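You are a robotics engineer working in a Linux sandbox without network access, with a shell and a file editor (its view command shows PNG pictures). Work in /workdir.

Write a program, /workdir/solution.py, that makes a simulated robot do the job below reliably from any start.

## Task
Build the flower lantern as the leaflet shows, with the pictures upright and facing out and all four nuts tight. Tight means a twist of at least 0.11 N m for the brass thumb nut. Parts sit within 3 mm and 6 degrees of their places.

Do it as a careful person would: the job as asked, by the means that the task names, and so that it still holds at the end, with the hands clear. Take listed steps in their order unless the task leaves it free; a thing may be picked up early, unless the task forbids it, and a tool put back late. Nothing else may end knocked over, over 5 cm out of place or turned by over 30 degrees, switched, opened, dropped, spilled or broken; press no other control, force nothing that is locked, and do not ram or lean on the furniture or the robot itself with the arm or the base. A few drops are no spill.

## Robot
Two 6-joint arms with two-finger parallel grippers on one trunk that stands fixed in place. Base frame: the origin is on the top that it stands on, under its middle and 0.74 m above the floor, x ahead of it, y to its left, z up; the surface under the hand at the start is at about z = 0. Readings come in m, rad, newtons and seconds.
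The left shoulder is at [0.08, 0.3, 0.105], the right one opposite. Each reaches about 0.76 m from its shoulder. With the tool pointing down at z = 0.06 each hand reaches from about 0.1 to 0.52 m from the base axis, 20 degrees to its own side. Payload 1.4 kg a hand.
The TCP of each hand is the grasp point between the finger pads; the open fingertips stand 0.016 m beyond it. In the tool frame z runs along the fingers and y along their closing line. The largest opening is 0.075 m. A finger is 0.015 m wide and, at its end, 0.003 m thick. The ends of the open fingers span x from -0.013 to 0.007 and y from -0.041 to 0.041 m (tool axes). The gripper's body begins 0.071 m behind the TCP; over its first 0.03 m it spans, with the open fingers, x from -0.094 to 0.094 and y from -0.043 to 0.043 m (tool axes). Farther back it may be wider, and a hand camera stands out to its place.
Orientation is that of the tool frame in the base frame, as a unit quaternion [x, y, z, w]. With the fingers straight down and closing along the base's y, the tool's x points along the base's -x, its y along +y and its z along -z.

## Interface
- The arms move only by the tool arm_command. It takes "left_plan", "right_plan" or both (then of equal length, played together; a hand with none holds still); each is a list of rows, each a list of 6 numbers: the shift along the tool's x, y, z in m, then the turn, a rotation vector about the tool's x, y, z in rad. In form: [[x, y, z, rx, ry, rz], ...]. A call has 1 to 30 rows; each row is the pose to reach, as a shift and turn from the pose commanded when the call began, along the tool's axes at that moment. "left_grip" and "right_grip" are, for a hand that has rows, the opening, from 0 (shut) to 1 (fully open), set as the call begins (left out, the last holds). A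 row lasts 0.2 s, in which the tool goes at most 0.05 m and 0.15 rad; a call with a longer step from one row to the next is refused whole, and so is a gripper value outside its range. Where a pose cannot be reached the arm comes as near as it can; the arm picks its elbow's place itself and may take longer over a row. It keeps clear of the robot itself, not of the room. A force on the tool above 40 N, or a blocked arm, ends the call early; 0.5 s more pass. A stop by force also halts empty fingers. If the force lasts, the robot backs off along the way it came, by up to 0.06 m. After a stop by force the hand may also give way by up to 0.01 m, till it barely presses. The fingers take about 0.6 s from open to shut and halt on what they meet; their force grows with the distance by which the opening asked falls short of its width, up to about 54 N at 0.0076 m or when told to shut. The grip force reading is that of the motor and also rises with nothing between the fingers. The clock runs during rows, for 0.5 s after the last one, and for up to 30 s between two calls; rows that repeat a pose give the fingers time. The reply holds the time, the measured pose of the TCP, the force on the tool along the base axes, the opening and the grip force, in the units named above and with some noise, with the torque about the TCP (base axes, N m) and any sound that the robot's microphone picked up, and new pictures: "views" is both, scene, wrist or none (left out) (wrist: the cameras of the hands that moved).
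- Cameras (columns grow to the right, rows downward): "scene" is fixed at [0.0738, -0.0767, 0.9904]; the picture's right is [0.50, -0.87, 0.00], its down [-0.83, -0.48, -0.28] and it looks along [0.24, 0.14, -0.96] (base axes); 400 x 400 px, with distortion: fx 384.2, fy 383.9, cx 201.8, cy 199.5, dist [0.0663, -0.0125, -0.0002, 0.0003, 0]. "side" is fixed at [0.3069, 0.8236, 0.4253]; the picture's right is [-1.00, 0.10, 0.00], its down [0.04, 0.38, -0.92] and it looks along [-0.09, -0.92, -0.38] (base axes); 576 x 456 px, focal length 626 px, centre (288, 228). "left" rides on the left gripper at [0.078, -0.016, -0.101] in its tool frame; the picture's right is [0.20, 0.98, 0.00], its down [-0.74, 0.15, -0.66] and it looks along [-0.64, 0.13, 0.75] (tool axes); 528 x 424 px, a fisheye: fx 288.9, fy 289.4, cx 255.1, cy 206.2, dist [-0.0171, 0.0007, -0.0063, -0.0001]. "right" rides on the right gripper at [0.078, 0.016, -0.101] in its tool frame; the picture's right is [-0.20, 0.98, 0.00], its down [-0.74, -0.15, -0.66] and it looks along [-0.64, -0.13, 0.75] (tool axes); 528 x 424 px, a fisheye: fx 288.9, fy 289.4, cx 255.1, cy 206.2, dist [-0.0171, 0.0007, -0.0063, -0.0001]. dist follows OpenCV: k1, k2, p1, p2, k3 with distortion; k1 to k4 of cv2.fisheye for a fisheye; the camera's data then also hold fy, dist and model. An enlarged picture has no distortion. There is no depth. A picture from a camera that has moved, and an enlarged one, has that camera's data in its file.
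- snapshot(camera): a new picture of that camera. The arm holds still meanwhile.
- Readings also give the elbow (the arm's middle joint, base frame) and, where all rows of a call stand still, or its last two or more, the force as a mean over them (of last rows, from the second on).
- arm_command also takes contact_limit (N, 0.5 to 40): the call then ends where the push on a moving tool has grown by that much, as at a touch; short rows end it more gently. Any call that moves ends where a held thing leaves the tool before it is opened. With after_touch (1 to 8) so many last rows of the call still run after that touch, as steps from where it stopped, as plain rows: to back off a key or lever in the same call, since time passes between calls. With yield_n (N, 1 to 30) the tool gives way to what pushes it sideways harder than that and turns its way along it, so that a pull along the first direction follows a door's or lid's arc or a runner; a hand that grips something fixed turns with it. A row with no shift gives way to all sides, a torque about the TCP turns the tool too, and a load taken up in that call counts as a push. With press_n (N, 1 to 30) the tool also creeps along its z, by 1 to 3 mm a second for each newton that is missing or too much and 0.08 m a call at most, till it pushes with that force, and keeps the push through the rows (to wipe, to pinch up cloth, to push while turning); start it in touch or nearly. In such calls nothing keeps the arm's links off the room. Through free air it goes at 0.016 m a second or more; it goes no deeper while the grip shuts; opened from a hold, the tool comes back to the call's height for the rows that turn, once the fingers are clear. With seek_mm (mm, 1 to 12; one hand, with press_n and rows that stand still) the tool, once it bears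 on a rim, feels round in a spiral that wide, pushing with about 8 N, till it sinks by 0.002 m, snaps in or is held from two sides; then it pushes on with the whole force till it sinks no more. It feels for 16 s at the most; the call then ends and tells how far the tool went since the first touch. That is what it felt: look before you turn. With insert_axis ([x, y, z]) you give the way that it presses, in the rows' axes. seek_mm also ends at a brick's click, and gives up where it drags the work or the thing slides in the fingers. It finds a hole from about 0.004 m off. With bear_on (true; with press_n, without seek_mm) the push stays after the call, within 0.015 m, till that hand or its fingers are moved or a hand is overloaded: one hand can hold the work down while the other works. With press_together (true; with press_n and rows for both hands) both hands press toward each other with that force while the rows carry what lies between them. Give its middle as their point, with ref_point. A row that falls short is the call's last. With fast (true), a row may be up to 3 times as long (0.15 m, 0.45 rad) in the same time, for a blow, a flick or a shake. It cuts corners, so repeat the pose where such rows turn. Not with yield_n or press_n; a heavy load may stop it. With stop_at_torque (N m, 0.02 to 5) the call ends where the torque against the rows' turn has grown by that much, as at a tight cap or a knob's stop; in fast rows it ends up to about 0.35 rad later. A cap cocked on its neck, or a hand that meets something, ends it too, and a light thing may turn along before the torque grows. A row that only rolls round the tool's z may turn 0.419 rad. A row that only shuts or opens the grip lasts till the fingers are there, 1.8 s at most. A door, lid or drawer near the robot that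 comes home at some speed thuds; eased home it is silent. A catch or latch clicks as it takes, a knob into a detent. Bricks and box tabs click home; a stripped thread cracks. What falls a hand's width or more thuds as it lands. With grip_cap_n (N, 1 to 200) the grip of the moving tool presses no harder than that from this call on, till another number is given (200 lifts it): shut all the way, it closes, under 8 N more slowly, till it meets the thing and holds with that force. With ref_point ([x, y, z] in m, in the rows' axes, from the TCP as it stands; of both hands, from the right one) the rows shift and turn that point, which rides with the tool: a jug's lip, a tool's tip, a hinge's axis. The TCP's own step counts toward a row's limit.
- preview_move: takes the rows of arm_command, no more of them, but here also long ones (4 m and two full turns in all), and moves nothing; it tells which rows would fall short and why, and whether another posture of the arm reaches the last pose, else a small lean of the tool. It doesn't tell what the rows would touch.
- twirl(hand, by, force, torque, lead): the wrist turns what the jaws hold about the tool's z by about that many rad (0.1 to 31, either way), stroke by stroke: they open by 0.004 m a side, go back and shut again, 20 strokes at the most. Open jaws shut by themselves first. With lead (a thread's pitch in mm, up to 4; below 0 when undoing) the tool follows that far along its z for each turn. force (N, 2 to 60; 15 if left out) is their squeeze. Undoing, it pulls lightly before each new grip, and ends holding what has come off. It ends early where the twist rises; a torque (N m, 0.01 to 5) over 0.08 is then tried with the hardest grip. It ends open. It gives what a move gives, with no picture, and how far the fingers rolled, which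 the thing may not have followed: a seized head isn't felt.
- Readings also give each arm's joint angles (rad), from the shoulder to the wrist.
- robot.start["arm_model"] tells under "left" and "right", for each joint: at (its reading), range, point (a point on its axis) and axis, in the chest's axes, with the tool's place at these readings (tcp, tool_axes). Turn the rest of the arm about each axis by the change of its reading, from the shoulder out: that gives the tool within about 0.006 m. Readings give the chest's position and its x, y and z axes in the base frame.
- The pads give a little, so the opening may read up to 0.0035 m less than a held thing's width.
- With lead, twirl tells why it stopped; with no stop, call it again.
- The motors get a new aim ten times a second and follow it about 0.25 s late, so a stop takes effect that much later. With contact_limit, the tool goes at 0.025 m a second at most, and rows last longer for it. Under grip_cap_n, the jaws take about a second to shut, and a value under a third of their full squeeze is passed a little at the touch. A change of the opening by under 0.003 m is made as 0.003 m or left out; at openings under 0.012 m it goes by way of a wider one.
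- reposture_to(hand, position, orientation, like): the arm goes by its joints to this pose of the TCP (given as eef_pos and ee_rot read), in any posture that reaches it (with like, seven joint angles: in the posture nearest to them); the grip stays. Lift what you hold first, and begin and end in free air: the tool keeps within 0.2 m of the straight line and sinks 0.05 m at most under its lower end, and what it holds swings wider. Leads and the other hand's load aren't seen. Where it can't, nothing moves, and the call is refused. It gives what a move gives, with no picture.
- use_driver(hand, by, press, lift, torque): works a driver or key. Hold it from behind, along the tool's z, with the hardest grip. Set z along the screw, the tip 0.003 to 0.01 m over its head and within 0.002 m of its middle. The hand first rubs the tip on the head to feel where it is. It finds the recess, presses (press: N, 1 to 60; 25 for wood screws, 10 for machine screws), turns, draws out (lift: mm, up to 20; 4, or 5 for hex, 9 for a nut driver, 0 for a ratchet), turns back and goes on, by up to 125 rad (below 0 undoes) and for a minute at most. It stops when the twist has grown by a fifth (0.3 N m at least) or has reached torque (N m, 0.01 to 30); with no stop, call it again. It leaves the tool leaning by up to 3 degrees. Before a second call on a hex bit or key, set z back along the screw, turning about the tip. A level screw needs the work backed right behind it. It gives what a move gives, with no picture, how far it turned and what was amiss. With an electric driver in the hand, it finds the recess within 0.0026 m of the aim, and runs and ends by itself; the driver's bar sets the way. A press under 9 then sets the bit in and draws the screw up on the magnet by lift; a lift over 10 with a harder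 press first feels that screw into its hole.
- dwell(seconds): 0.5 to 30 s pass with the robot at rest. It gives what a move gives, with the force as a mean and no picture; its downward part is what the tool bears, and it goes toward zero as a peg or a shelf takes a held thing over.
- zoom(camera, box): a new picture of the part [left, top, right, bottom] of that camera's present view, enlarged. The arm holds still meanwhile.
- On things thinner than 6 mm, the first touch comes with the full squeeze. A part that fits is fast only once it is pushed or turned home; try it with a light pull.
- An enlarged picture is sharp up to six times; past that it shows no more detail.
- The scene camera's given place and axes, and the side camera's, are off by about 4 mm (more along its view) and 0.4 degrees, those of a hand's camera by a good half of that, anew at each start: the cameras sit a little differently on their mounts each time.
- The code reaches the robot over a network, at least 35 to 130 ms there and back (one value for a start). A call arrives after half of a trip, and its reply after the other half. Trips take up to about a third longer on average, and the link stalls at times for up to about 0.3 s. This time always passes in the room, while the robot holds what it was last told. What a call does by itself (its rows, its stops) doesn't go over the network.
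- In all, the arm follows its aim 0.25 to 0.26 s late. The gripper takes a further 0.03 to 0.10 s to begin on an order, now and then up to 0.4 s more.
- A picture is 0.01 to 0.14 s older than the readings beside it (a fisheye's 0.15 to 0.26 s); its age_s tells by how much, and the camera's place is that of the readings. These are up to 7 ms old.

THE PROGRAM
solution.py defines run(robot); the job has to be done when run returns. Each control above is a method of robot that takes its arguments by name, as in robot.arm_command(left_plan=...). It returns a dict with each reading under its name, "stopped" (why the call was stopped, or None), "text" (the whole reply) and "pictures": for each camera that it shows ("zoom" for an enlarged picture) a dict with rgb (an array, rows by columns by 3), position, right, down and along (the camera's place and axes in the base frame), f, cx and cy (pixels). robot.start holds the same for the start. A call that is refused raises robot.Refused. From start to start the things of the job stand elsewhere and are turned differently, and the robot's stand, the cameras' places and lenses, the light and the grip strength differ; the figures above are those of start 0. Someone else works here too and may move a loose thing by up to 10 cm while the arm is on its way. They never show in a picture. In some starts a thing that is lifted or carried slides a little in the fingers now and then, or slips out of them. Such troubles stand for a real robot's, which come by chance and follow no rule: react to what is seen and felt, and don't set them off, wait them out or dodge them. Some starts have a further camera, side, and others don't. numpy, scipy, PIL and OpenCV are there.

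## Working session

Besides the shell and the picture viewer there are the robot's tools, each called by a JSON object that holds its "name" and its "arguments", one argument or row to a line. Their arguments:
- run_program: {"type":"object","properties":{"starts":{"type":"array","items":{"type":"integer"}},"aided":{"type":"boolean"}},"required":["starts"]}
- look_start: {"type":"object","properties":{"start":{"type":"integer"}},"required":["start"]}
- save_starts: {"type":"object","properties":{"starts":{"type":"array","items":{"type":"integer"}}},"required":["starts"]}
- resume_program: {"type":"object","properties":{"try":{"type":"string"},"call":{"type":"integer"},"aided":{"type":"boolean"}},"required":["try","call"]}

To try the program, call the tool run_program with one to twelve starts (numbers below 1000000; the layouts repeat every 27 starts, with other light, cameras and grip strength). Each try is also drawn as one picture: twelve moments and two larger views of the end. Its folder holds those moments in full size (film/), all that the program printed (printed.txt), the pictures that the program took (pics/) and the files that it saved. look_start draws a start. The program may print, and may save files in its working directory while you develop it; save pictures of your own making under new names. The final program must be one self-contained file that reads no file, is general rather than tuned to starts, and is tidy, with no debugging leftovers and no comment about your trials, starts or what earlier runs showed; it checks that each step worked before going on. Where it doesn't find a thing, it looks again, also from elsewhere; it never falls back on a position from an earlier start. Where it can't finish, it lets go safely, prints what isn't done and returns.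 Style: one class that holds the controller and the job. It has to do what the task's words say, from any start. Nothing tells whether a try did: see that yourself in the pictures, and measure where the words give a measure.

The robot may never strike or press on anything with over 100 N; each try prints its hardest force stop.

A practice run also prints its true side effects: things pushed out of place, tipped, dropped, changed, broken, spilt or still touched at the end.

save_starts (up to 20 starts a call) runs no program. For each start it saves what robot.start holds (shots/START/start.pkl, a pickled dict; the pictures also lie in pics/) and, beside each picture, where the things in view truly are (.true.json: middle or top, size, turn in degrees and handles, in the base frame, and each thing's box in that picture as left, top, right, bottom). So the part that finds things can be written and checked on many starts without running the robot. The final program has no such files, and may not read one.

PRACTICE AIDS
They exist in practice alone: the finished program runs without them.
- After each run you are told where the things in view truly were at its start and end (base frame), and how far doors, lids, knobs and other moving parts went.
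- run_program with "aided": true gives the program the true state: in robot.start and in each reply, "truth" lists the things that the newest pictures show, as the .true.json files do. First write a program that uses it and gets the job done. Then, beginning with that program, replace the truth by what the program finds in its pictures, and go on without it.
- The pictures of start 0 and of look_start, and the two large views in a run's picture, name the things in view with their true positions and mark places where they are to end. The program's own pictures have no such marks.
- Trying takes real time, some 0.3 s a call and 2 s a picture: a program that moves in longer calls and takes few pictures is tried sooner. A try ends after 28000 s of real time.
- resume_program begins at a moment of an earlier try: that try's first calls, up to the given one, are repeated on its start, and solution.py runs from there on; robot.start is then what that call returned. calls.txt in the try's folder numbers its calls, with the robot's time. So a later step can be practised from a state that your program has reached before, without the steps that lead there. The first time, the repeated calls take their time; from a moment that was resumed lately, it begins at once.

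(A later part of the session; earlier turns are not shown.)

{"name": "run_program", "arguments": {
  "starts": [55,59,63,67,70,74,76,79],
  "aided": true
}}

```text
start 55: the program ran to its end; ended at 93 s after 63 calls; force stops 0; side effects: none; picture: runs/026_start55/film.png
truly, at the start (base frame, m): lantern base middle [0.435, -0.24, 0.077], turned 109.0 degrees; battery candle middle [0.488, -0.535, 0.04], turned -152.0 degrees; grooved corner post middle [0.269, -0.125, 0.06], turned -90.0 degrees; grooved corner post middle [0.333, -0.125, 0.06], turned -90.0 degrees; grooved corner post middle [0.397, -0.125, 0.06], turned -90.0 degrees; grooved corner post middle [0.461, -0.125, 0.06], turned -90.0 degrees; flower panel middle [0.272, -0.025, 0.056], turned -90.0 degrees; flower panel middle [0.336, -0.025, 0.056], turned -90.0 degrees; flower panel middle [0.4, -0.025, 0.056], turned -90.0 degrees; flower panel middle [0.464, -0.025, 0.056], turned -90.0 degrees; lantern top frame middle [0.425, -0.41, 0.022], turned -90.0 degrees; lantern roof middle [0.157, -0.559, 0.021], turned 1.0 degrees; brass thumb nut middle [0.366, -0.499, 0.016], turned 36.0 degrees; brass thumb nut middle [0.319, -0.28, 0.016], turned -49.0 degrees; brass thumb nut middle [0.261, -0.36, 0.016], turned 90.0 degrees; brass thumb nut middle [0.154, -0.432, 0.007], turned -19.0 degrees
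truly, at the end (base frame, m): lantern base middle [0.435, -0.24, 0.077], turned 109.0 degrees; battery candle middle [0.488, -0.535, 0.04], turned -152.0 degrees; grooved corner post middle [0.269, -0.125, 0.06], turned -90.0 degrees; grooved corner post middle [0.333, -0.125, 0.06], turned -90.0 degrees; grooved corner post middle [0.397, -0.125, 0.06], turned -90.0 degrees; grooved corner post middle [0.461, -0.125, 0.06], turned -90.0 degrees; flower panel middle [0.272, -0.025, 0.056], turned -90.0 degrees; flower panel middle [0.336, -0.025, 0.056], turned -90.0 degrees; flower panel middle [0.4, -0.025, 0.056], turned -90.0 degrees; flower panel middle [0.464, -0.025, 0.056], turned -90.0 degrees; lantern top frame middle [0.425, -0.41, 0.022], turned -90.0 degrees; lantern roof middle [0.157, -0.559, 0.021], turned 1.0 degrees; brass thumb nut middle [0.366, -0.499, 0.016], turned 36.0 degrees; brass thumb nut middle [0.319, -0.28, 0.016], turned -49.0 degrees; brass thumb nut middle [0.261, -0.36, 0.016], turned 90.0 degrees; brass thumb nut middle [0.154, -0.432, 0.007], turned -19.0 degrees

start 59: the program ran to its end; ended at 93 s after 69 calls; force stops 0; side effects: none; picture: runs/026_start59/film.png
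truly, at the start (base frame, m): lantern base middle [0.315, 0.1, 0.077], turned -90.0 degrees; battery candle middle [0.422, 0.119, 0.04], turned -173.0 degrees; grooved corner post middle [0.219, 0.225, 0.06], turned -90.0 degrees; grooved corner post middle [0.283, 0.225, 0.06], turned -90.0 degrees; grooved corner post middle [0.347, 0.225, 0.06], turned -90.0 degrees; grooved corner post middle [0.411, 0.225, 0.06], turned -90.0 degrees; flower panel middle [0.222, 0.325, 0.056], turned -90.0 degrees; flower panel middle [0.286, 0.325, 0.056], turned -90.0 degrees; flower panel middle [0.35, 0.325, 0.056], turned -90.0 degrees; flower panel middle [0.414, 0.325, 0.056], turned -90.0 degrees; lantern top frame middle [0.376, -0.049, 0.022], turned -93.0 degrees; lantern roof middle [0.238, -0.098, 0.03], turned 107.0 degrees; brass thumb nut middle [0.263, -0.01, 0.016], turned 90.0 degrees; brass thumb nut middle [0.325, -0.182, 0.016], turned -29.0 degrees; brass thumb nut middle [0.216, 0.039, 0.016], turned -109.0 degrees; brass thumb nut middle [0.07, -0.114, 0.007], turned 128.0 degrees
truly, at the end (base frame, m): lantern base middle [0.315, 0.1, 0.077], turned -90.0 degrees; battery candle middle [0.422, 0.119, 0.04], turned -173.0 degrees; grooved corner post middle [0.219, 0.225, 0.06], turned -90.0 degrees; grooved corner post middle [0.283, 0.225, 0.06], turned -90.0 degrees; grooved corner post middle [0.347, 0.225, 0.06], turned -90.0 degrees; grooved corner post middle [0.411, 0.225, 0.06], turned -90.0 degrees; flower panel middle [0.222, 0.325, 0.056], turned -90.0 degrees; flower panel middle [0.286, 0.325, 0.056], turned -90.0 degrees; flower panel middle [0.35, 0.325, 0.056], turned -90.0 degrees; flower panel middle [0.414, 0.325, 0.056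], turned -90.0 degrees; lantern top frame middle [0.376, -0.049, 0.022], turned -93.0 degrees; lantern roof middle [0.238, -0.098, 0.03], turned 107.0 degrees; brass thumb nut middle [0.263, -0.01, 0.016], turned 90.0 degrees; brass thumb nut middle [0.325, -0.182, 0.016], turned -29.0 degrees; brass thumb nut middle [0.216, 0.039, 0.016], turned -109.0 degrees; brass thumb nut middle [0.07, -0.114, 0.007], turned 128.0 degrees

start 63: the program ran to its end; ended at 86 s after 64 calls; force stops 0; side effects: none; picture: runs/026_start63/film.png
truly, at the start (base frame, m): lantern base middle [0.443, -0.256, 0.077], turned 175.0 degrees; battery candle middle [0.498, -0.501, 0.04], turned -176.0 degrees; grooved corner post middle [0.273, -0.119, 0.06], turned -90.0 degrees; grooved corner post middle [0.337, -0.119, 0.06], turned -90.0 degrees; grooved corner post middle [0.401, -0.119, 0.06], turned -90.0 degrees; grooved corner post middle [0.465, -0.119, 0.06], turned -90.0 degrees; flower panel middle [0.276, -0.019, 0.056], turned -90.0 degrees; flower panel middle [0.34, -0.019, 0.056], turned -90.0 degrees; flower panel middle [0.404, -0.019, 0.056], turned -90.0 degrees; flower panel middle [0.468, -0.019, 0.056], turned -90.0 degrees; lantern top frame middle [0.429, -0.404, 0.022], turned -90.0 degrees; lantern roof middle [0.274, -0.576, 0.026], turned -107.0 degrees; brass thumb nut middle [0.472, -0.175, 0.016], turned -97.0 degrees; brass thumb nut middle [0.34, -0.3, 0.016], turned -136.0 degrees; brass thumb nut middle [0.265, -0.354, 0.016], turned 90.0 degrees; brass thumb nut middle [0.239, -0.498, 0.016], turned 83.0 degrees
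truly, at the end (base frame, m): lantern base middle [0.443, -0.256, 0.077], turned 175.0 degrees; battery candle middle [0.498, -0.501, 0.04], turned -176.0 degrees; grooved corner post middle [0.273, -0.119, 0.06], turned -90.0 degrees; grooved corner post middle [0.337, -0.119, 0.06], turned -90.0 degrees; grooved corner post middle [0.401, -0.119, 0.06], turned -90.0 degrees; grooved corner post middle [0.465, -0.119, 0.06], turned -90.0 degrees; flower panel middle [0.276, -0.019, 0.056], turned -90.0 degrees; flower panel middle [0.34, -0.019, 0.056], turned -90.0 degrees; flower panel middle [0.404, -0.019, 0.056], turned -90.0 degrees; flower panel middle [0.468, -0.019, 0.056], turned -90.0 degrees; lantern top frame middle [0.429, -0.404, 0.022], turned -90.0 degrees; lantern roof middle [0.274, -0.576, 0.026], turned -107.0 degrees; brass thumb nut middle [0.472, -0.175, 0.016], turned -97.0 degrees; brass thumb nut middle [0.34, -0.3, 0.016], turned -136.0 degrees; brass thumb nut middle [0.265, -0.354, 0.016], turned 90.0 degrees; brass thumb nut middle [0.239, -0.498, 0.016], turned 83.0 degrees

start 67: the program ran to its end; ended at 67 s after 47 calls; force stops 0; side effects: none; picture: runs/026_start67/film.png
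truly, at the start (base frame, m): lantern base middle [0.42, -0.239, 0.077], turned -108.0 degrees; battery candle middle [0.435, -0.522, 0.04], turned -90.0 degrees; grooved corner post middle [0.269, -0.125, 0.06], turned -90.0 degrees; grooved corner post middle [0.333, -0.125, 0.06], turned -90.0 degrees; grooved corner post middle [0.397, -0.125, 0.06], turned -90.0 degrees; grooved corner post middle [0.461, -0.125, 0.06], turned -90.0 degrees; flower panel middle [0.272, -0.025, 0.056], turned -90.0 degrees; flower panel middle [0.336, -0.025, 0.056], turned -90.0 degrees; flower panel middle [0.4, -0.025, 0.056], turned -90.0 degrees; flower panel middle [0.464, -0.025, 0.056], turned -90.0 degrees; lantern top frame middle [0.448, -0.412, 0.022], turned -71.0 degrees; lantern roof middle [0.262, -0.586, 0.026], turned 113.0 degrees; brass thumb nut middle [0.307, -0.281, 0.016], turned -71.0 degrees; brass thumb nut middle [0.488, -0.523, 0.016], turned -136.0 degrees; brass thumb nut middle [0.288, -0.335, 0.016], turned 127.0 degrees; brass thumb nut middle [0.147, -0.426, 0.007], turned -121.0 degrees
truly, at the end (base frame, m): lantern base middle [0.42, -0.239, 0.077], turned -108.0 degrees; battery candle middle [0.435, -0.522, 0.04], turned -90.0 degrees; grooved corner post middle [0.269, -0.125, 0.06], turned -90.0 degrees; grooved corner post middle [0.333, -0.125, 0.06], turned -90.0 degrees; grooved corner post middle [0.397, -0.125, 0.06], turned -90.0 degrees; grooved corner post middle [0.461, -0.125, 0.06], turned -90.0 degrees; flower panel middle [0.272, -0.025, 0.056], turned -90.0 degrees; flower panel middle [0.336, -0.025, 0.056], turned -90.0 degrees; flower panel middle [0.4, -0.025, 0.056], turned -90.0 degrees; flower panel middle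 [0.464, -0.025, 0.056], turned -90.0 degrees; lantern top frame middle [0.448, -0.412, 0.022], turned -71.0 degrees; lantern roof middle [0.262, -0.586, 0.026], turned 113.0 degrees; brass thumb nut middle [0.307, -0.281, 0.016], turned -71.0 degrees; brass thumb nut middle [0.488, -0.523, 0.016], turned -136.0 degrees; brass thumb nut middle [0.288, -0.335, 0.016], turned 127.0 degrees; brass thumb nut middle [0.147, -0.426, 0.007], turned -121.0 degrees

start 70: the program ran to its end; ended at 65 s after 47 calls; force stops 0; side effects: none; picture: runs/026_start70/film.png
truly, at the start (base frame, m): lantern base middle [0.372, -0.344, 0.077], turned -90.0 degrees; battery candle middle [0.346, -0.625, 0.04], turned 3.0 degrees; grooved corner post middle [0.274, -0.218, 0.06], turned -89.0 degrees; grooved corner post middle [0.338, -0.217, 0.06], turned -89.0 degrees; grooved corner post middle [0.402, -0.217, 0.06], turned -89.0 degrees; grooved corner post middle [0.466, -0.216, 0.06], turned -89.0 degrees; flower panel middle [0.275, -0.118, 0.056], turned -89.0 degrees; flower panel middle [0.339, -0.117, 0.056], turned -89.0 degrees; flower panel middle [0.403, -0.116, 0.056], turned -89.0 degrees; flower panel middle [0.467, -0.116, 0.056], turned -89.0 degrees; lantern top frame middle [0.433, -0.501, 0.022], turned -89.0 degrees; lantern roof middle [0.244, -0.669, 0.027], turned -21.0 degrees; brass thumb nut middle [0.349, -0.447, 0.016], turned -96.0 degrees; brass thumb nut middle [0.491, -0.409, 0.016], turned 111.0 degrees; brass thumb nut middle [0.276, -0.43, 0.016], turned -110.0 degrees; brass thumb nut middle [0.16, -0.568, 0.007], turned -137.0 degrees
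truly, at the end (base frame, m): lantern base middle [0.372, -0.344, 0.077], turned -90.0 degrees; battery candle middle [0.346, -0.625, 0.04], turned 3.0 degrees; grooved corner post middle [0.274, -0.218, 0.06], turned -89.0 degrees; grooved corner post middle [0.338, -0.217, 0.06], turned -89.0 degrees; grooved corner post middle [0.402, -0.217, 0.06], turned -89.0 degrees; grooved corner post middle [0.466, -0.216, 0.06], turned -89.0 degrees; flower panel middle [0.275, -0.118, 0.056], turned -89.0 degrees; flower panel middle [0.339, -0.117, 0.056], turned -89.0 degrees; flower panel middle [0.403, -0.116, 0.056], turned -89.0 degrees; flower panel middle [0.467, -0.116, 0.056], turned -89.0 degrees; lantern top frame middle [0.433, -0.501, 0.022], turned -89.0 degrees; lantern roof middle [0.244, -0.669, 0.027], turned -21.0 degrees; brass thumb nut middle [0.349, -0.447, 0.016], turned -96.0 degrees; brass thumb nut middle [0.491, -0.409, 0.016], turned 111.0 degrees; brass thumb nut middle [0.276, -0.43, 0.016], turned -110.0 degrees; brass thumb nut middle [0.16, -0.568, 0.007], turned -137.0 degrees

start 74: the program crashed; ended at 63 s after 48 calls; force stops 0; side effects: none; picture: runs/026_start74/film.png
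truly, at the start (base frame, m): lantern base middle [0.365, 0.1, 0.077], turned -90.0 degrees; battery candle middle [0.475, 0.042, 0.04], turned -15.0 degrees; grooved corner post middle [0.269, 0.225, 0.06], turned -90.0 degrees; grooved corner post middle [0.333, 0.225, 0.06], turned -90.0 degrees; grooved corner post middle [0.397, 0.225, 0.06], turned -90.0 degrees; grooved corner post middle [0.461, 0.225, 0.06], turned -90.0 degrees; flower panel middle [0.272, 0.325, 0.056], turned -90.0 degrees; flower panel middle [0.336, 0.325, 0.056], turned -90.0 degrees; flower panel middle [0.4, 0.325, 0.056], turned -90.0 degrees; flower panel middle [0.464, 0.325, 0.056], turned -90.0 degrees; lantern top frame middle [0.449, -0.163, 0.017], turned 88.0 degrees; lantern roof middle [0.207, -0.082, 0.026], turned -11.0 degrees; brass thumb nut middle [0.442, -0.064, 0.016], turned 135.0 degrees; brass thumb nut middle [0.299, -0.146, 0.016], turned 7.0 degrees; brass thumb nut middle [0.258, 0.018, 0.016], turned -114.0 degrees; brass thumb nut middle [0.287, -0.247, 0.007], turned -3.0 degrees
truly, at the end (base frame, m): lantern base middle [0.365, 0.1, 0.077], turned -90.0 degrees; battery candle middle [0.475, 0.042, 0.04], turned -15.0 degrees; grooved corner post middle [0.269, 0.225, 0.06], turned -90.0 degrees; grooved corner post middle [0.333, 0.225, 0.06], turned -90.0 degrees; grooved corner post middle [0.397, 0.225, 0.06], turned -90.0 degrees; grooved corner post middle [0.461, 0.225, 0.06], turned -90.0 degrees; flower panel middle [0.272, 0.325, 0.056], turned -90.0 degrees; flower panel middle [0.336, 0.325, 0.056], turned -90.0 degrees; flower panel middle [0.4, 0.325, 0.056], turned -90.0 degrees; flower panel middle [0.464, 0.325, 0.056], turned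 -90.0 degrees; lantern top frame middle [0.449, -0.163, 0.017], turned 88.0 degrees; lantern roof middle [0.207, -0.082, 0.026], turned -11.0 degrees; brass thumb nut middle [0.442, -0.064, 0.016], turned 135.0 degrees; brass thumb nut middle [0.299, -0.146, 0.016], turned 7.0 degrees; brass thumb nut middle [0.258, 0.018, 0.016], turned -114.0 degrees; brass thumb nut middle [0.287, -0.247, 0.007], turned -3.0 degrees
Traceback (most recent call last):
  File "solution.py", line 1690, in run
    B.explore(); log('explored', B.working.name, len(B.views), B.unseen.sum())
    ~~~~~~~~~^^
  File "solution.py", line 985, in explore
    self.call_up(self.arms[name])
    ~~~~~~~~~~~~^^^^^^^^^^^^^^^^^
  File "solution.py", line 1253, in call_up
    self.calibrate(arm)
    ~~~~~~~~~~~~~~^^^^^
  File "solution.py", line 1632, in new
    r = old(self, *a, **k); after(self, r, *a, **k); return r
  File "solution.py", line 970, in calibrate
    self.scan(arm, tools[index], shown[index])
    ~~~~~~~~~^^^^^^^^^^^^^^^^^^^^^^^^^^^^^^^^^
  File "solution.py", line 956, in scan
    self.travel(arm, tool, None if arm.held else FULL_OPENING)
    ~~~~~~~~~~~^^^^^^^^^^^^^^^^^^^^^^^^^^^^^^^^^^^^^^^^^^^^^^^
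  File "solution.py", line 613, in travel
    raise Trouble("a pose is out of reach")
<run_path>.Trouble: a pose is out of reach

start 76: the program ran to its end; ended at 96 s after 64 calls; force stops 0; side effects: none; picture: runs/026_start76/film.png
truly, at the start (base frame, m): lantern base middle [0.393, -0.142, 0.077], turned 24.0 degrees; battery candle middle [0.483, -0.414, 0.04], turned 131.0 degrees; grooved corner post middle [0.269, -0.025, 0.06], turned -90.0 degrees; grooved corner post middle [0.333, -0.025, 0.06], turned -90.0 degrees; grooved corner post middle [0.397, -0.025, 0.06], turned -90.0 degrees; grooved corner post middle [0.461, -0.025, 0.06], turned -90.0 degrees; flower panel middle [0.272, 0.075, 0.056], turned -90.0 degrees; flower panel middle [0.336, 0.075, 0.056], turned -90.0 degrees; flower panel middle [0.4, 0.075, 0.056], turned -90.0 degrees; flower panel middle [0.464, 0.075, 0.056], turned -90.0 degrees; lantern top frame middle [0.425, -0.31, 0.022], turned -90.0 degrees; lantern roof middle [0.239, -0.387, 0.03], turned 57.0 degrees; brass thumb nut middle [0.362, -0.41, 0.016], turned 132.0 degrees; brass thumb nut middle [0.328, -0.299, 0.016], turned 151.0 degrees; brass thumb nut middle [0.267, -0.216, 0.016], turned 169.0 degrees; brass thumb nut middle [0.296, -0.478, 0.008], turned 172.0 degrees
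truly, at the end (base frame, m): lantern base middle [0.393, -0.142, 0.077], turned 24.0 degrees; battery candle middle [0.483, -0.414, 0.04], turned 131.0 degrees; grooved corner post middle [0.269, -0.025, 0.06], turned -90.0 degrees; grooved corner post middle [0.333, -0.025, 0.06], turned -90.0 degrees; grooved corner post middle [0.397, -0.025, 0.06], turned -90.0 degrees; grooved corner post middle [0.461, -0.025, 0.06], turned -90.0 degrees; flower panel middle [0.272, 0.075, 0.056], turned -90.0 degrees; flower panel middle [0.336, 0.075, 0.056], turned -90.0 degrees; flower panel middle [0.4, 0.075, 0.056], turned -90.0 degrees; flower panel middle [0.464, 0.075, 0.056], turned -90.0 degrees; lantern top frame middle [0.425, -0.31, 0.022], turned -90.0 degrees; lantern roof middle [0.239, -0.387, 0.03], turned 57.0 degrees; brass thumb nut middle [0.362, -0.41, 0.016], turned 132.0 degrees; brass thumb nut middle [0.328, -0.299, 0.016], turned 151.0 degrees; brass thumb nut middle [0.267, -0.216, 0.016], turned 169.0 degrees; brass thumb nut middle [0.296, -0.478, 0.008], turned 172.0 degrees

start 79: the program ran to its end; ended at 90 s after 69 calls; force stops 0; side effects: none; picture: runs/026_start79/film.png
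truly, at the start (base frame, m): lantern base middle [0.261, 0.105, 0.077], turned 24.0 degrees; battery candle middle [0.431, 0.046, 0.04], turned -110.0 degrees; grooved corner post middle [0.219, 0.225, 0.06], turned -90.0 degrees; grooved corner post middle [0.283, 0.225, 0.06], turned -90.0 degrees; grooved corner post middle [0.347, 0.225, 0.06], turned -90.0 degrees; grooved corner post middle [0.411, 0.225, 0.06], turned -90.0 degrees; flower panel middle [0.222, 0.325, 0.056], turned -90.0 degrees; flower panel middle [0.286, 0.325, 0.056], turned -90.0 degrees; flower panel middle [0.35, 0.325, 0.056], turned -90.0 degrees; flower panel middle [0.414, 0.325, 0.056], turned -90.0 degrees; lantern top frame middle [0.375, -0.06, 0.022], turned -90.0 degrees; lantern roof middle [0.141, -0.068, 0.025], turned 40.0 degrees; brass thumb nut middle [0.445, -0.144, 0.016], turned -14.0 degrees; brass thumb nut middle [0.447, 0.155, 0.016], turned -16.0 degrees; brass thumb nut middle [0.211, -0.01, 0.016], turned 90.0 degrees; brass thumb nut middle [0.178, -0.144, 0.016], turned -110.0 degrees
truly, at the end (base frame, m): lantern base middle [0.261, 0.105, 0.077], turned 24.0 degrees; battery candle middle [0.431, 0.046, 0.04], turned -110.0 degrees; grooved corner post middle [0.219, 0.225, 0.06], turned -90.0 degrees; grooved corner post middle [0.283, 0.225, 0.06], turned -90.0 degrees; grooved corner post middle [0.347, 0.225, 0.06], turned -90.0 degrees; grooved corner post middle [0.411, 0.225, 0.06], turned -90.0 degrees; flower panel middle [0.222, 0.325, 0.056], turned -90.0 degrees; flower panel middle [0.286, 0.325, 0.056], turned -90.0 degrees; flower panel middle [0.35, 0.325, 0.056], turned -90.0 degrees; flower panel middle [0.414, 0.325, 0.056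], turned -90.0 degrees; lantern top frame middle [0.375, -0.06, 0.022], turned -90.0 degrees; lantern roof middle [0.141, -0.068, 0.025], turned 40.0 degrees; brass thumb nut middle [0.445, -0.144, 0.016], turned -14.0 degrees; brass thumb nut middle [0.447, 0.155, 0.016], turned -16.0 degrees; brass thumb nut middle [0.211, -0.01, 0.016], turned 90.0 degrees; brass thumb nut middle [0.178, -0.144, 0.016], turned -110.0 degrees
```

```bash
cd /workdir/dev; wc -l *.py *.sh; cat p0_head.py
```

```text
    48 basic.py
    34 cal.py
    32 cal2.py
    86 dbg.py
     7 dm.py
    23 e1.py
    18 e2.py
    32 e3.py
     8 ed.py
    51 kin.py
    53 mock.py
    13 mont.py
    37 off.py
   377 p0_head.py
   238 p1_arm.py
   243 p2_see.py
   137 p3_look.py
   182 p4_plan.py
   319 p5_job.py
    37 p6_find.py
    40 p7_top.py
    29 pic.py
     6 show.py
     4 sv.py
    14 t1.py
    15 t10.py
    13 t11.py
    22 t12.py
    18 t13.py
    21 t14.py
    13 t15.py
     7 t16.py
    17 t17.py
     7 t18.py
     8 t19.py
    34 t2.py
    30 t3.py
    43 t4.py
    11 t5.py
    13 t6.py
    12 t7.py
    28 t8.py
    17 t9.py
    24 truth.py
    77 vis0.py
    68 vis1.py
    37 x1.py
    20 x2.py
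    31 x3.py
    28 x4.py
    16 x5.py
    16 x6.py
     7 x7.py
     8 x8.py
    47 xh.py
     3 mk.sh
  2779 total
"""Builds the flower lantern: candle, posts, panels, top frame, nuts, roof.

The arms' readings are degrees off, so each hand camera is located on the grid of the cutting mat, and an
error model of each arm is learnt from that as the job goes on. Parts are located by fitting their edges in
enlarged pictures. All poses are 4 x 4 matrices in the base frame; a part's origin is the middle of its foot.
"""
import functools
import itertools
import time
from types import SimpleNamespace as Record

import cv2
import numpy as np
from scipy import ndimage
from scipy.sparse.csgraph import dijkstra
from scipy.spatial import ConvexHull, KDTree
from scipy.spatial.transform import Rotation

MM, DEG = 1e-3, np.pi / 180
X, Y, Z = np.eye(3)
HANDS = {"left": 1.0, "right": -1.0}

# The arm: shoulder, link lengths, joint ranges, and the gripper's offset from its roll axis.
FOOT, SHOULDER = np.array([0.06, 0.3, 0.105]), 0.02
UPPER, FORE, BEND = 0.264, np.hypot(0.245, 0.06), np.arctan2(0.06, 0.245)
WRIST, TOOL = 0.074, np.array([0.044, 0.0, 0.1662])
Q_MIN = np.array([-2.583, -1.5359, 0.48, -1.5359, 0.0349, -2.0595])
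Q_MAX = np.array([3.019, 2.0595, 3.0543, 1.5359, 3.1067, 2.0595])
LEVERS = np.array([0.45, 0.45, 0.35, 0.25, 0.2, 0.13])
FULL_OPENING, FINGER_END, ROOM = 0.075, 0.016, 0.012
STICTION, BACKLASH = np.array([4.0, 3.5, 4.0, 5.0, 4.0, 4.0]) * 1e-3, 0.05 * DEG
STIFFNESS = np.array([80.0, 80.0, 75.0, 12.0, 7.0, 5.0])

# An arm's error model, with the expected size of each term: the pose of its foot, each joint's offset, gain,
# backlash and passing play, the sag of the three pitch joints, and the pose of its camera on the mount.
FOOT_ERROR, OFFSET, GAIN, LASH, PLAY, SAG, MOUNT = [slice(a, b) for a, b in itertools.pairwise((0, 6, 12, 18, 24, 30, 33, 39))]
ERROR_SIZES = np.repeat([9 * MM, 0.8 * DEG, 1.8 * DEG, 0.007, 0.08 * DEG, 0.06 * DEG, 0.02, 2.5 * MM, 0.3 * DEG],
                        [3, 3, 6, 6, 6, 6, 3, 3, 3])
PARKED = np.array([-1.2, -0.5, 1.6, 1.4, np.pi / 2, 0.0])
Q_USUAL = np.array([0.0, 0.1, 1.5, 1.2, 1.57, 0.0])

# The mat, and the lines of its grid that are printed half a millimetre off the pitch.
MAT_HALF, MAT_TOP, PITCH = np.array([0.14, 0.31]), 0.009, 0.02
LEAFLET_GAP, LEAFLET_LEAN = 0.015, 30 * DEG
ODD_LINES = ([-1, 6], [-14, -13, -1, 1, 3, 8, 13, 14])

# The kit.
BASE, PLATE, POCKET, POCKET_FLOOR, RECESS, RECESS_FLOOR = 0.13, 0.0219, 0.0192, 0.016, 0.0201, 0.0165
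SPAN, ROD, THREAD, ROD_TOP = 0.09, 0.00235, 0.118, 0.135
POST, POST_H, GROOVE, CORE, BORE = 0.018, 0.102, 0.0044, 0.01, 0.003
PANEL, PANEL_T, PANEL_H = 0.079, 0.003, 0.095
FRAME, FRAME_T, WINDOW, HOLE = 0.1201, 0.0079, 0.056, 0.00315
NUT, NUT_H, NUT_FLAT, NUT_CH, NUT_BORE, COLLAR, COLLAR_H = 0.0091, 0.014, 0.00795, 0.013, 0.0028, 0.006, 0.004
NUT_MIDDLE, NUT_START, THREAD_PITCH = 0.0084, 0.005, 0.0008
CANDLE, CANDLE_H = 0.0191, 0.0412
ROOF, LIP, LIP_H, EAVES, KNOB, KNOB_FOOT, ROOF_H = 0.0657, 0.054, 0.006, 0.0096, 0.008, 0.029, 0.041


def turn(vector):
    return cv2.Rodrigues(np.array(vector, float))[0]


def pose(position=(0, 0, 0), rotation=None):
    matrix = np.eye(4)
    matrix[:3, 3] = position
    if rotation is not None:
        matrix[:3, :3] = turn(rotation) if np.ndim(rotation) == 1 else rotation
    return matrix


def spin(axis, angles):
    """Turns about the x, y or z axis (0, 1, 2), one for each angle."""
    i, j = (axis + 1) % 3, (axis + 2) % 3
    matrix = np.tile(np.eye(4), (*np.shape(angles), 1, 1))
    matrix[..., i, i] = matrix[..., j, j] = np.cos(angles)
    matrix[..., j, i], matrix[..., i, j] = np.sin(angles), -np.sin(angles)
    return matrix


def leaning(position, heading, lean):
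    """The tool with its fingers down, leaning toward a heading; its camera is then behind it."""
    return pose(position) @ spin(2, heading) @ spin(1, np.pi - lean)


def inverse(a):
    return np.linalg.inv(a)


def place(a, points):
    return np.asarray(points, float) @ a[:3, :3].T + a[:3, 3]


def nudge(a, step):
    """Shifts a pose and turns it about its own origin, both along the base axes."""
    return pose(a[:3, 3] + step[:3], turn(step[3:]) @ a[:3, :3])


def gap(a, b):
    """The step that nudges pose a onto pose b."""
    return np.r_[b[:3, 3] - a[:3, 3], Rotation.from_matrix(b[:3, :3] @ a[:3, :3].T).as_rotvec()]


def line(a, b, shift=0.01, angle=0.1):
    """The poses on the straight way from a to b, a left out, at most a shift and an angle apart."""
    step = gap(a, b)
    count = int(max(np.linalg.norm(step[:3]) / shift, np.linalg.norm(step[3:]) / angle)) + 1
    return np.array([nudge(a, step * (i + 1) / count) for i in range(count)])


def unit(v):
    return v / (np.linalg.norm(v, axis=-1, keepdims=True) + 1e-12)


def wrap(angle, period=2 * np.pi):
    return (angle + period / 2) % period - period / 2


def yaw_of(a):
    return np.arctan2(a[1, 0] - a[0, 1], a[0, 0] + a[1, 1])


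def tilt_of(a):
    return np.arccos(np.clip(a[2, 2], -1, 1))


def level(a):
    return pose(a[:3, 3], Z * yaw_of(a))


def spread(shift, angle, axes=None):
    """The covariance of a pose from standard deviations along and about the given axes."""
    axes = np.kron(np.eye(2), np.eye(3) if axes is None else axes[:3, :3])
    return axes @ np.diag(np.r_[np.ones(3) * shift, np.ones(3) * angle] ** 2) @ axes.T


def flat(shift, angle):
    """The covariance of the pose of something that stands level at a known height."""
    return spread([shift, shift, 0.15 * MM], [0.06 * DEG, 0.06 * DEG, angle])


def carried(cov, arm):
    """The covariance of a pose that rides, at the end of a lever arm, on a pose with the given covariance."""
    lever = np.eye(6)
    lever[:3, 3:] = np.cross(arm, np.eye(3))
    return lever @ cov @ lever.T


def square(side, at=(0, 0), other=None):
    return np.array([[1, 1], [-1, 1], [-1, -1], [1, -1]]) * [side / 2, (other or side) / 2] + at


def circle(radius, at=(0, 0), count=24):
    angles = np.arange(count) * 2 * np.pi / count
    return np.c_[np.cos(angles), np.sin(angles)] * radius + at


def prism(polygon, z0, z1):
    return np.array([[*corner, z] for corner in polygon for z in (z0, z1)])


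def solid(corners):
    """The planes of the convex hull of some corners."""
    return np.unique(ConvexHull(corners).equations.round(6), axis=0)


def dots(corners, spacing=0.005):
    """Points all over the convex hull of some corners."""
    points = []
    for a, b, c in corners[ConvexHull(corners).simplices]:
        a, b, c = min((a, b, c), (b, c, a), (c, a, b), key=lambda t: np.linalg.norm(t[1] - t[2]))
        u, v = [np.linspace(0, 1, int(np.linalg.norm(d) / spacing * 2) + 2) for d in (b - a, c - b)]
        points.append((a + u[:, None, None] * (b - a + v[:, None] * (c - b))).reshape(-1, 3))
    points = np.concatenate(points)
    points = points[np.argsort(-np.linalg.norm(points - corners.mean(0), axis=1))]
    return points[np.unique(np.round(points / spacing), axis=0, return_index=True)[1]]


def body(bodies, **more):
    """A rigid body made of convex solids, each given by its corners."""
    return Record(corners=np.concatenate(bodies), solids=[solid(corners) for corners in bodies],
                  dots=np.concatenate([dots(corners) for corners in bodies]), **more)


def edge(a, b, face_a, face_b, rounding=0.0, spacing=0.004):
    """Samples of an edge between two faces: point, tangent, both normals and the rounding radius."""
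    a, b = np.array(a, float), np.array(b, float)
    count = int(np.linalg.norm(b - a) / spacing + 0.37) + 1
    return [np.r_[a + (b - a) * (i + 0.5) / count, unit(b - a), face_a, face_b, rounding] for i in range(count)]


def rim(polygon, z, face=Z, wall=True, rounding=0.0, spacing=0.004):
    """The edges between a level face and a wall; where one of them is left out, they show with the other."""
    rows = []
    for a, b in zip(polygon, np.roll(polygon, -1, axis=0)):
        side = unit(np.cross([*(b - a), 0], Z))
        rows += edge([*a, z], [*b, z], side if face is None else face, side if wall else face, rounding, spacing)
    return rows


def block(polygon, z0, z1, rounding=0.0, spacing=0.004):
    """All edges of an upright prism."""
    rows = rim(polygon, z1, Z, True, rounding, spacing) + rim(polygon, z0, -Z, True, rounding, spacing)
    for a, b, c in zip(np.roll(polygon, 1, axis=0), polygon, np.roll(polygon, -1, axis=0)):
        sides = unit(np.cross([[*(b - a), 0], [*(c - b), 0]], Z))
        rows += edge([*b, z0], [*b, z1], *sides, rounding, spacing)
    return rows


def barrel(radius, z0, z1, at=(0, 0), spacing=0.004):
    """The two outlines of an upright cylinder: its axis, rounded by its radius."""
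    return [row for side in (1, -1) for row in edge([*at, z0], [*at, z1], 0 * Z, side * Z, radius, spacing)]


def kit_shapes():
    """For each kind of part: its edge samples and the convex solids that it fills."""
    rods = square(SPAN)
    base = block(square(BASE), 0, PLATE, 0.4 * MM, 0.008) + rim(circle(RECESS), PLATE, wall=False, spacing=1)
    for at in rods:
        base += rim(square(POCKET, at), PLATE, wall=False, spacing=0.006)
        base += barrel(ROD, THREAD + MM, ROD_TOP - 2 * MM, at, 0.002) + barrel(ROD, PLATE + 0.01, THREAD, at, 0.012)
        base += rim(circle(ROD - MM, at, 8), ROD_TOP, wall=False)

    post = rim(circle(BORE, count=12), POST_H, wall=False)
    far, near, core = POST / 2, GROOVE / 2, CORE / 2
    for quarter in range(4):
        r = turn(Z * quarter * np.pi / 2)
        u, v = r[:, 0], r[:, 1]
        post += edge(far * (u + v), far * (u + v) + POST_H * Z, u, v, 0.5 * MM, 0.006)
        for side in (v, -v):
            lip, corner = far * u + near * side, far * (u + side)
            post += edge(lip, lip + POST_H * Z, u, u, 0.0, 0.01)
            post += edge(lip, corner, u, -Z, 0.5 * MM, 0.002)
            post += edge(lip + POST_H * Z, corner + POST_H * Z, u, Z, 0.5 * MM, 0.002)
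            post += edge(lip + POST_H * Z, core * u + near * side + POST_H * Z, Z, Z, 0.0, 0.003)
        post += edge(core * u - near * v + POST_H * Z, core * u + near * v + POST_H * Z, Z, Z, 0.0, 0.003)

    frame = block(square(FRAME), 0, FRAME_T, 0.4 * MM, 0.006) + rim(square(WINDOW), FRAME_T, wall=False, spacing=0.006)
    for at in rods:
        frame += rim(circle(HOLE, at, 12), FRAME_T, wall=False)
    arm, width = (FRAME + WINDOW) / 4, (FRAME - WINDOW) / 2
    bars = [square(width, (s * arm, 0), FRAME) for s in (1, -1)] + [square(FRAME, (0, s * arm), width) for s in (1, -1)]

    nut = rim(circle(NUT_FLAT), NUT_H, wall=False) + rim(circle(NUT_BORE, count=16), NUT_H, wall=False)
    nut += rim(circle(NUT - 0.1 * MM), NUT_CH, None) + rim(circle(NUT), COLLAR_H, -Z)
    nut += barrel(NUT + 0.1 * MM, COLLAR_H, NUT_CH, spacing=0.0015)
    nut += rim(circle(NUT_BORE, count=16), 0, -Z, wall=False) + rim(circle(COLLAR), 0, -Z) + barrel(COLLAR, 0, COLLAR_H, spacing=0.0015)

    candle = rim(circle(CANDLE, count=32), CANDLE_H, rounding=1.5 * MM) + rim(circle(CANDLE, count=32), 0, -Z, rounding=MM)
    candle += barrel(CANDLE, 0.003, CANDLE_H - 0.003, spacing=0.003)

    roof = rim(square(ROOF), EAVES, rounding=0.4 * MM) + rim(square(ROOF), LIP_H, -Z, rounding=0.4 * MM)
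    roof += rim(circle(KNOB), ROOF_H, rounding=1.5 * MM) + barrel(KNOB, KNOB_FOOT + MM, ROOF_H - 2 * MM, spacing=0.0015)

    sheet = square(PANEL, other=PANEL_T)
    panel = block(sheet, 0, PANEL_H, 0.2 * MM)
    for end, (z, face) in itertools.product((1, -1), ((0, -Z), (PANEL_H, Z))):
        panel += edge([end * PANEL / 2, -MM, z], [end * PANEL / 2, MM, z], end * X, face, 0.2 * MM, 0.14 * MM)
    parts = dict(
        base=(base, [prism(square(BASE), 0, PLATE)] + [prism(circle(ROD, at, 6), PLATE, ROD_TOP) for at in rods]),
        post=(post, [prism(square(POST), 0, POST_H)]),
        panel=(panel, [prism(sheet, 0, PANEL_H)]),
        frame=(frame, [prism(bar, 0, FRAME_T) for bar in bars]),
        nut=(nut, [prism(circle(NUT, count=12), COLLAR_H, NUT_H), prism(circle(COLLAR, count=8), 0, COLLAR_H)]),
        candle=(candle, [prism(circle(CANDLE, count=10), 0, CANDLE_H), prism(square(0.008), CANDLE_H, 0.061)]),
        roof=(roof, [np.r_[prism(square(ROOF), LIP_H, EAVES), prism(square(LIP), 0, MM), prism(square(0.02), 0.02, 0.023)],
                     prism(circle(KNOB, count=8), 0.023, ROOF_H)]))
    parts["stand"] = (block(square(0.1, other=0.02), 0, 0.012), [prism(square(0.1, other=0.02), 0, 0.012)])
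    parts["peg"] = (barrel(0.002, 0, 0.01), [prism(circle(0.003, count=4), 0, 0.012)])
    rails = [square(0.008, (s * SPAN / 2, 0), 0.14) for s in (1, -1)]
    parts["rails"] = (rim(rails[0], 0.009) + rim(rails[1], 0.009), [prism(rail, 0, 0.0085) for rail in rails])
    return {kind: body(bodies, edges=np.array(rows)) for kind, (rows, bodies) in parts.items()}


@functools.lru_cache(maxsize=None)
def gripper_shape(side, opening_mm):
    """The hand in its tool frame: the fingers' ends, their roots, rail, motors, camera and strut."""
    def slab(x0, x1, y0, y1, z):
        return [[x, y, z] for x in (x0, x1) for y in (y0, y1)]

    half, eye = opening_mm / 2, -18 * side
    ends = [slab(-5.5, 7, s * half, s * (half + 2.5), 16) + slab(-33, 7, s * half, s * (half + 6.5), -12) for s in (1, -1)]
    roots = [end[4:] + slab(-96, 8, s * (half + 1), s * (half + 24), -50) + slab(-96, 8, s * half, s * (half + 25), -69)
             for s, end in zip((1, -1), ends)]
    rest = [slab(-97, 8, -38, 38, -58) + slab(-97, 8, -43, 43, -72) + slab(-97, 8, -43, 43, -86),
            np.r_[prism(circle(31, (-44, 0), 8), -140, -86), slab(-93, -70, -25, 25, -108)],
            prism(circle(88, (-44, 0), 8), -230, -136),
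            slab(70, 104, eye - 15, eye + 15, -112) + slab(86, 90, eye - 15, eye + 15, -129) + slab(84, 94, eye - 15, eye + 15, -95),
            slab(-14, -13, -6, 6, -117) + slab(-14, -13, -6, 6, -127) + slab(75, 76, eye - 5, eye + 5, -108) + slab(75, 76, eye - 5, eye + 5, -118)]
    bodies = [np.array(corners) * MM for corners in ends + roots + rest]
    return Record(corners=np.concatenate(bodies), solids=[solid(corners) for corners in bodies])


SHAPES = kit_shapes()
MAT_SPOTS = np.array([[x, y, 0] for x in np.arange(-0.13, 0.135, 0.02) for y in np.arange(-0.29, 0.295, 0.02)])
TABLE_SPOTS = np.array([[x, y, 0] for x in np.arange(-0.35, 0.155, 0.02) for y in np.arange(-0.47, 0.475, 0.02)])
MAT_EDGES = np.array(rim(square(2 * MAT_HALF[0], other=2 * MAT_HALF[1]), 0, None, spacing=0.008))
POLE = dots(np.r_[prism(circle(0.05, (-0.005, 0), 8), 0, 0.05), prism(circle(0.03, (-0.08, 0), 8), 0.35, 0.4)], 0.015)


def resting(kind, tilt):
    """A part's pose when it is tilted about its y axis and rests on the level z = 0, its bulk over the origin."""
    corners = SHAPES[kind].corners
    at = spin(1, tilt) @ pose(-Z * (NUT_MIDDLE if kind == "nut" else corners[:, 2].mean()))
    return pose(-Z * place(at, corners)[:, 2].min()) @ at


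def grasp(spot, heading, lean, lowest):
    """The tool's pose that pinches over a spot, with the lowest corner of its fingertips at a given height."""
    tool = leaning([*spot, 0], heading, lean) @ pose([0.001, 0, -0.011])
    return pose(Z * (lowest - place(tool, [[0.007, 0, FINGER_END], [-0.0055, 0, FINGER_END]])[:, 2].min())) @ tool


def centred(in_hand, planned):
    """A thing's pose in the tool frame once the fingers have centred it and squared it up."""
    pivot = pose(Z * 0.005)
    return pivot @ nudge(np.eye(4), gap(np.eye(4), inverse(pivot) @ in_hand @ planned @ pivot) * [1, 0, 1, 0, 1, 0]) @ inverse(planned @ pivot)


def handling(width, force, symmetry, rise, gates, play, spots, headings, leans, best_lean, tips, rest=0.0, room=ROOM, aside=0.0):
    """How a kind of part is held and put in place.

    symmetry: how many turns leave it looking the same; rise: how far the fingers must rise to be clear of it;
    gates: the heights over its seat at which it enters something; play: how far off it may be there;
    rest: how high over its seat it comes to rest by itself; room: how much wider the fingers open to take it;
    aside: how far beside its way in it waits, clear of what it would hit if it had slid in the fingers.
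    """
    options = list(itertools.product(spots, headings, leans, tips))
    return Record(width=width, force=force, turns=spin(2, np.arange(symmetry) * 2 * np.pi / symmetry),
                  rise=rise, gates=gates, play=play, drop=gates[0] + 0.012, rest=rest, gape=width + room, aside=aside,
                  grasps=np.array([grasp(spot, heading * DEG, lean * DEG, tip) for spot, heading, lean, tip in options]),
                  costs=np.array([abs(lean - best_lean) / 20 + 0.3 * (spots.index(spot) > 0) + 0.3 * tips.index(tip)
                                  for spot, _, lean, tip in options]))


COUNTS = dict(base=1, candle=1, post=4, panel=4, frame=1, nut=4, roof=1)
MIDDLE, BAR = [(0, 0)], (FRAME + WINDOW) / 4
HANDLING = dict(
    candle=handling(2 * CANDLE, 20, 24, 0.05, [PLATE - RECESS_FLOOR], MM, MIDDLE, [0], range(0, 50, 5), 15, [0.022, 0.03]),
    post=handling(POST, 30, 4, 0.052, [ROD_TOP - POCKET_FLOOR, PLATE - POCKET_FLOOR], MM, MIDDLE, [0], range(5, 60, 5), 15, [0.06, 0.072]),
    panel=handling(PANEL_T, 40, 1, 0.04, [POCKET_FLOOR + POST_H - PLATE], 0.6 * MM,
                   MIDDLE + [(0.012, 0), (-0.012, 0)], [0, 180], range(-45, 60, 5), 15, [0.072, 0.06], room=0.022, aside=0.0125),
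    frame=handling((FRAME - WINDOW) / 2, 50, 4, 0.03, [ROD_TOP - POCKET_FLOOR - POST_H], MM,
                   [(0, BAR)], [0, 180], range(0, 45, 5), 5, [-0.004]),
    nut=handling(2 * NUT, 25, 24, 0.03, [ROD_TOP - POCKET_FLOOR - POST_H - FRAME_T], 0.6 * MM,
                  MIDDLE, [0], range(-20, 50, 5), 10, [0.003], NUT_START),
    roof=handling(2 * KNOB, 40, 4, 0.03, [LIP_H], MM, MIDDLE, range(0, 90, 15), range(0, 45, 5), 10, [0.027]))

# A thing counts as seen where this share of its edges is met; an arm is known after so many views of the grid.
SEEN, ANCHORS = 0.45, 7

# A nut is tight from 0.11 N m. The twist felt at the wrist also holds the friction of wrist and thread.
TWIST_AIM, TWIST_ENOUGH = 0.235, 0.185
STROKE_STEPS = np.array([0.075, 0.075, 0.1, 0.14, 0.14, 0.39])


class Trouble(Exception):
    """A step that did not work out."""


class LanternBuilder:
    """The controller of both arms, and the job."""

    def __init__(self, robot):
        self.robot, self.rng = robot, np.random.default_rng(0)
        self.mat, self.things, self.base = None, [], None
        self.views, self.unseen, self.ceiling = [], None, np.zeros((0, 3))
        self.stopped, self.working, self.steered = None, None, False
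        self.arms = {}
        for name, side in HANDS.items():
            lens = self.make_view(name, robot.start["pictures"][name])
            self.arms[name] = Record(name=name, side=side, lens=lens, q=None, lash=np.zeros(6), bias=np.zeros(6),
                                     error=np.zeros(len(ERROR_SIZES)), cov=np.diag(ERROR_SIZES ** 2),
                                     anchors=0, looks=0, held=None, in_hand=None, in_eye=None, width=FULL_OPENING)
        self.take_readings(robot.start)
        for arm in self.arms.values():
            arm.command, arm.mount = arm.read, inverse(arm.read) @ arm.lens.read
```

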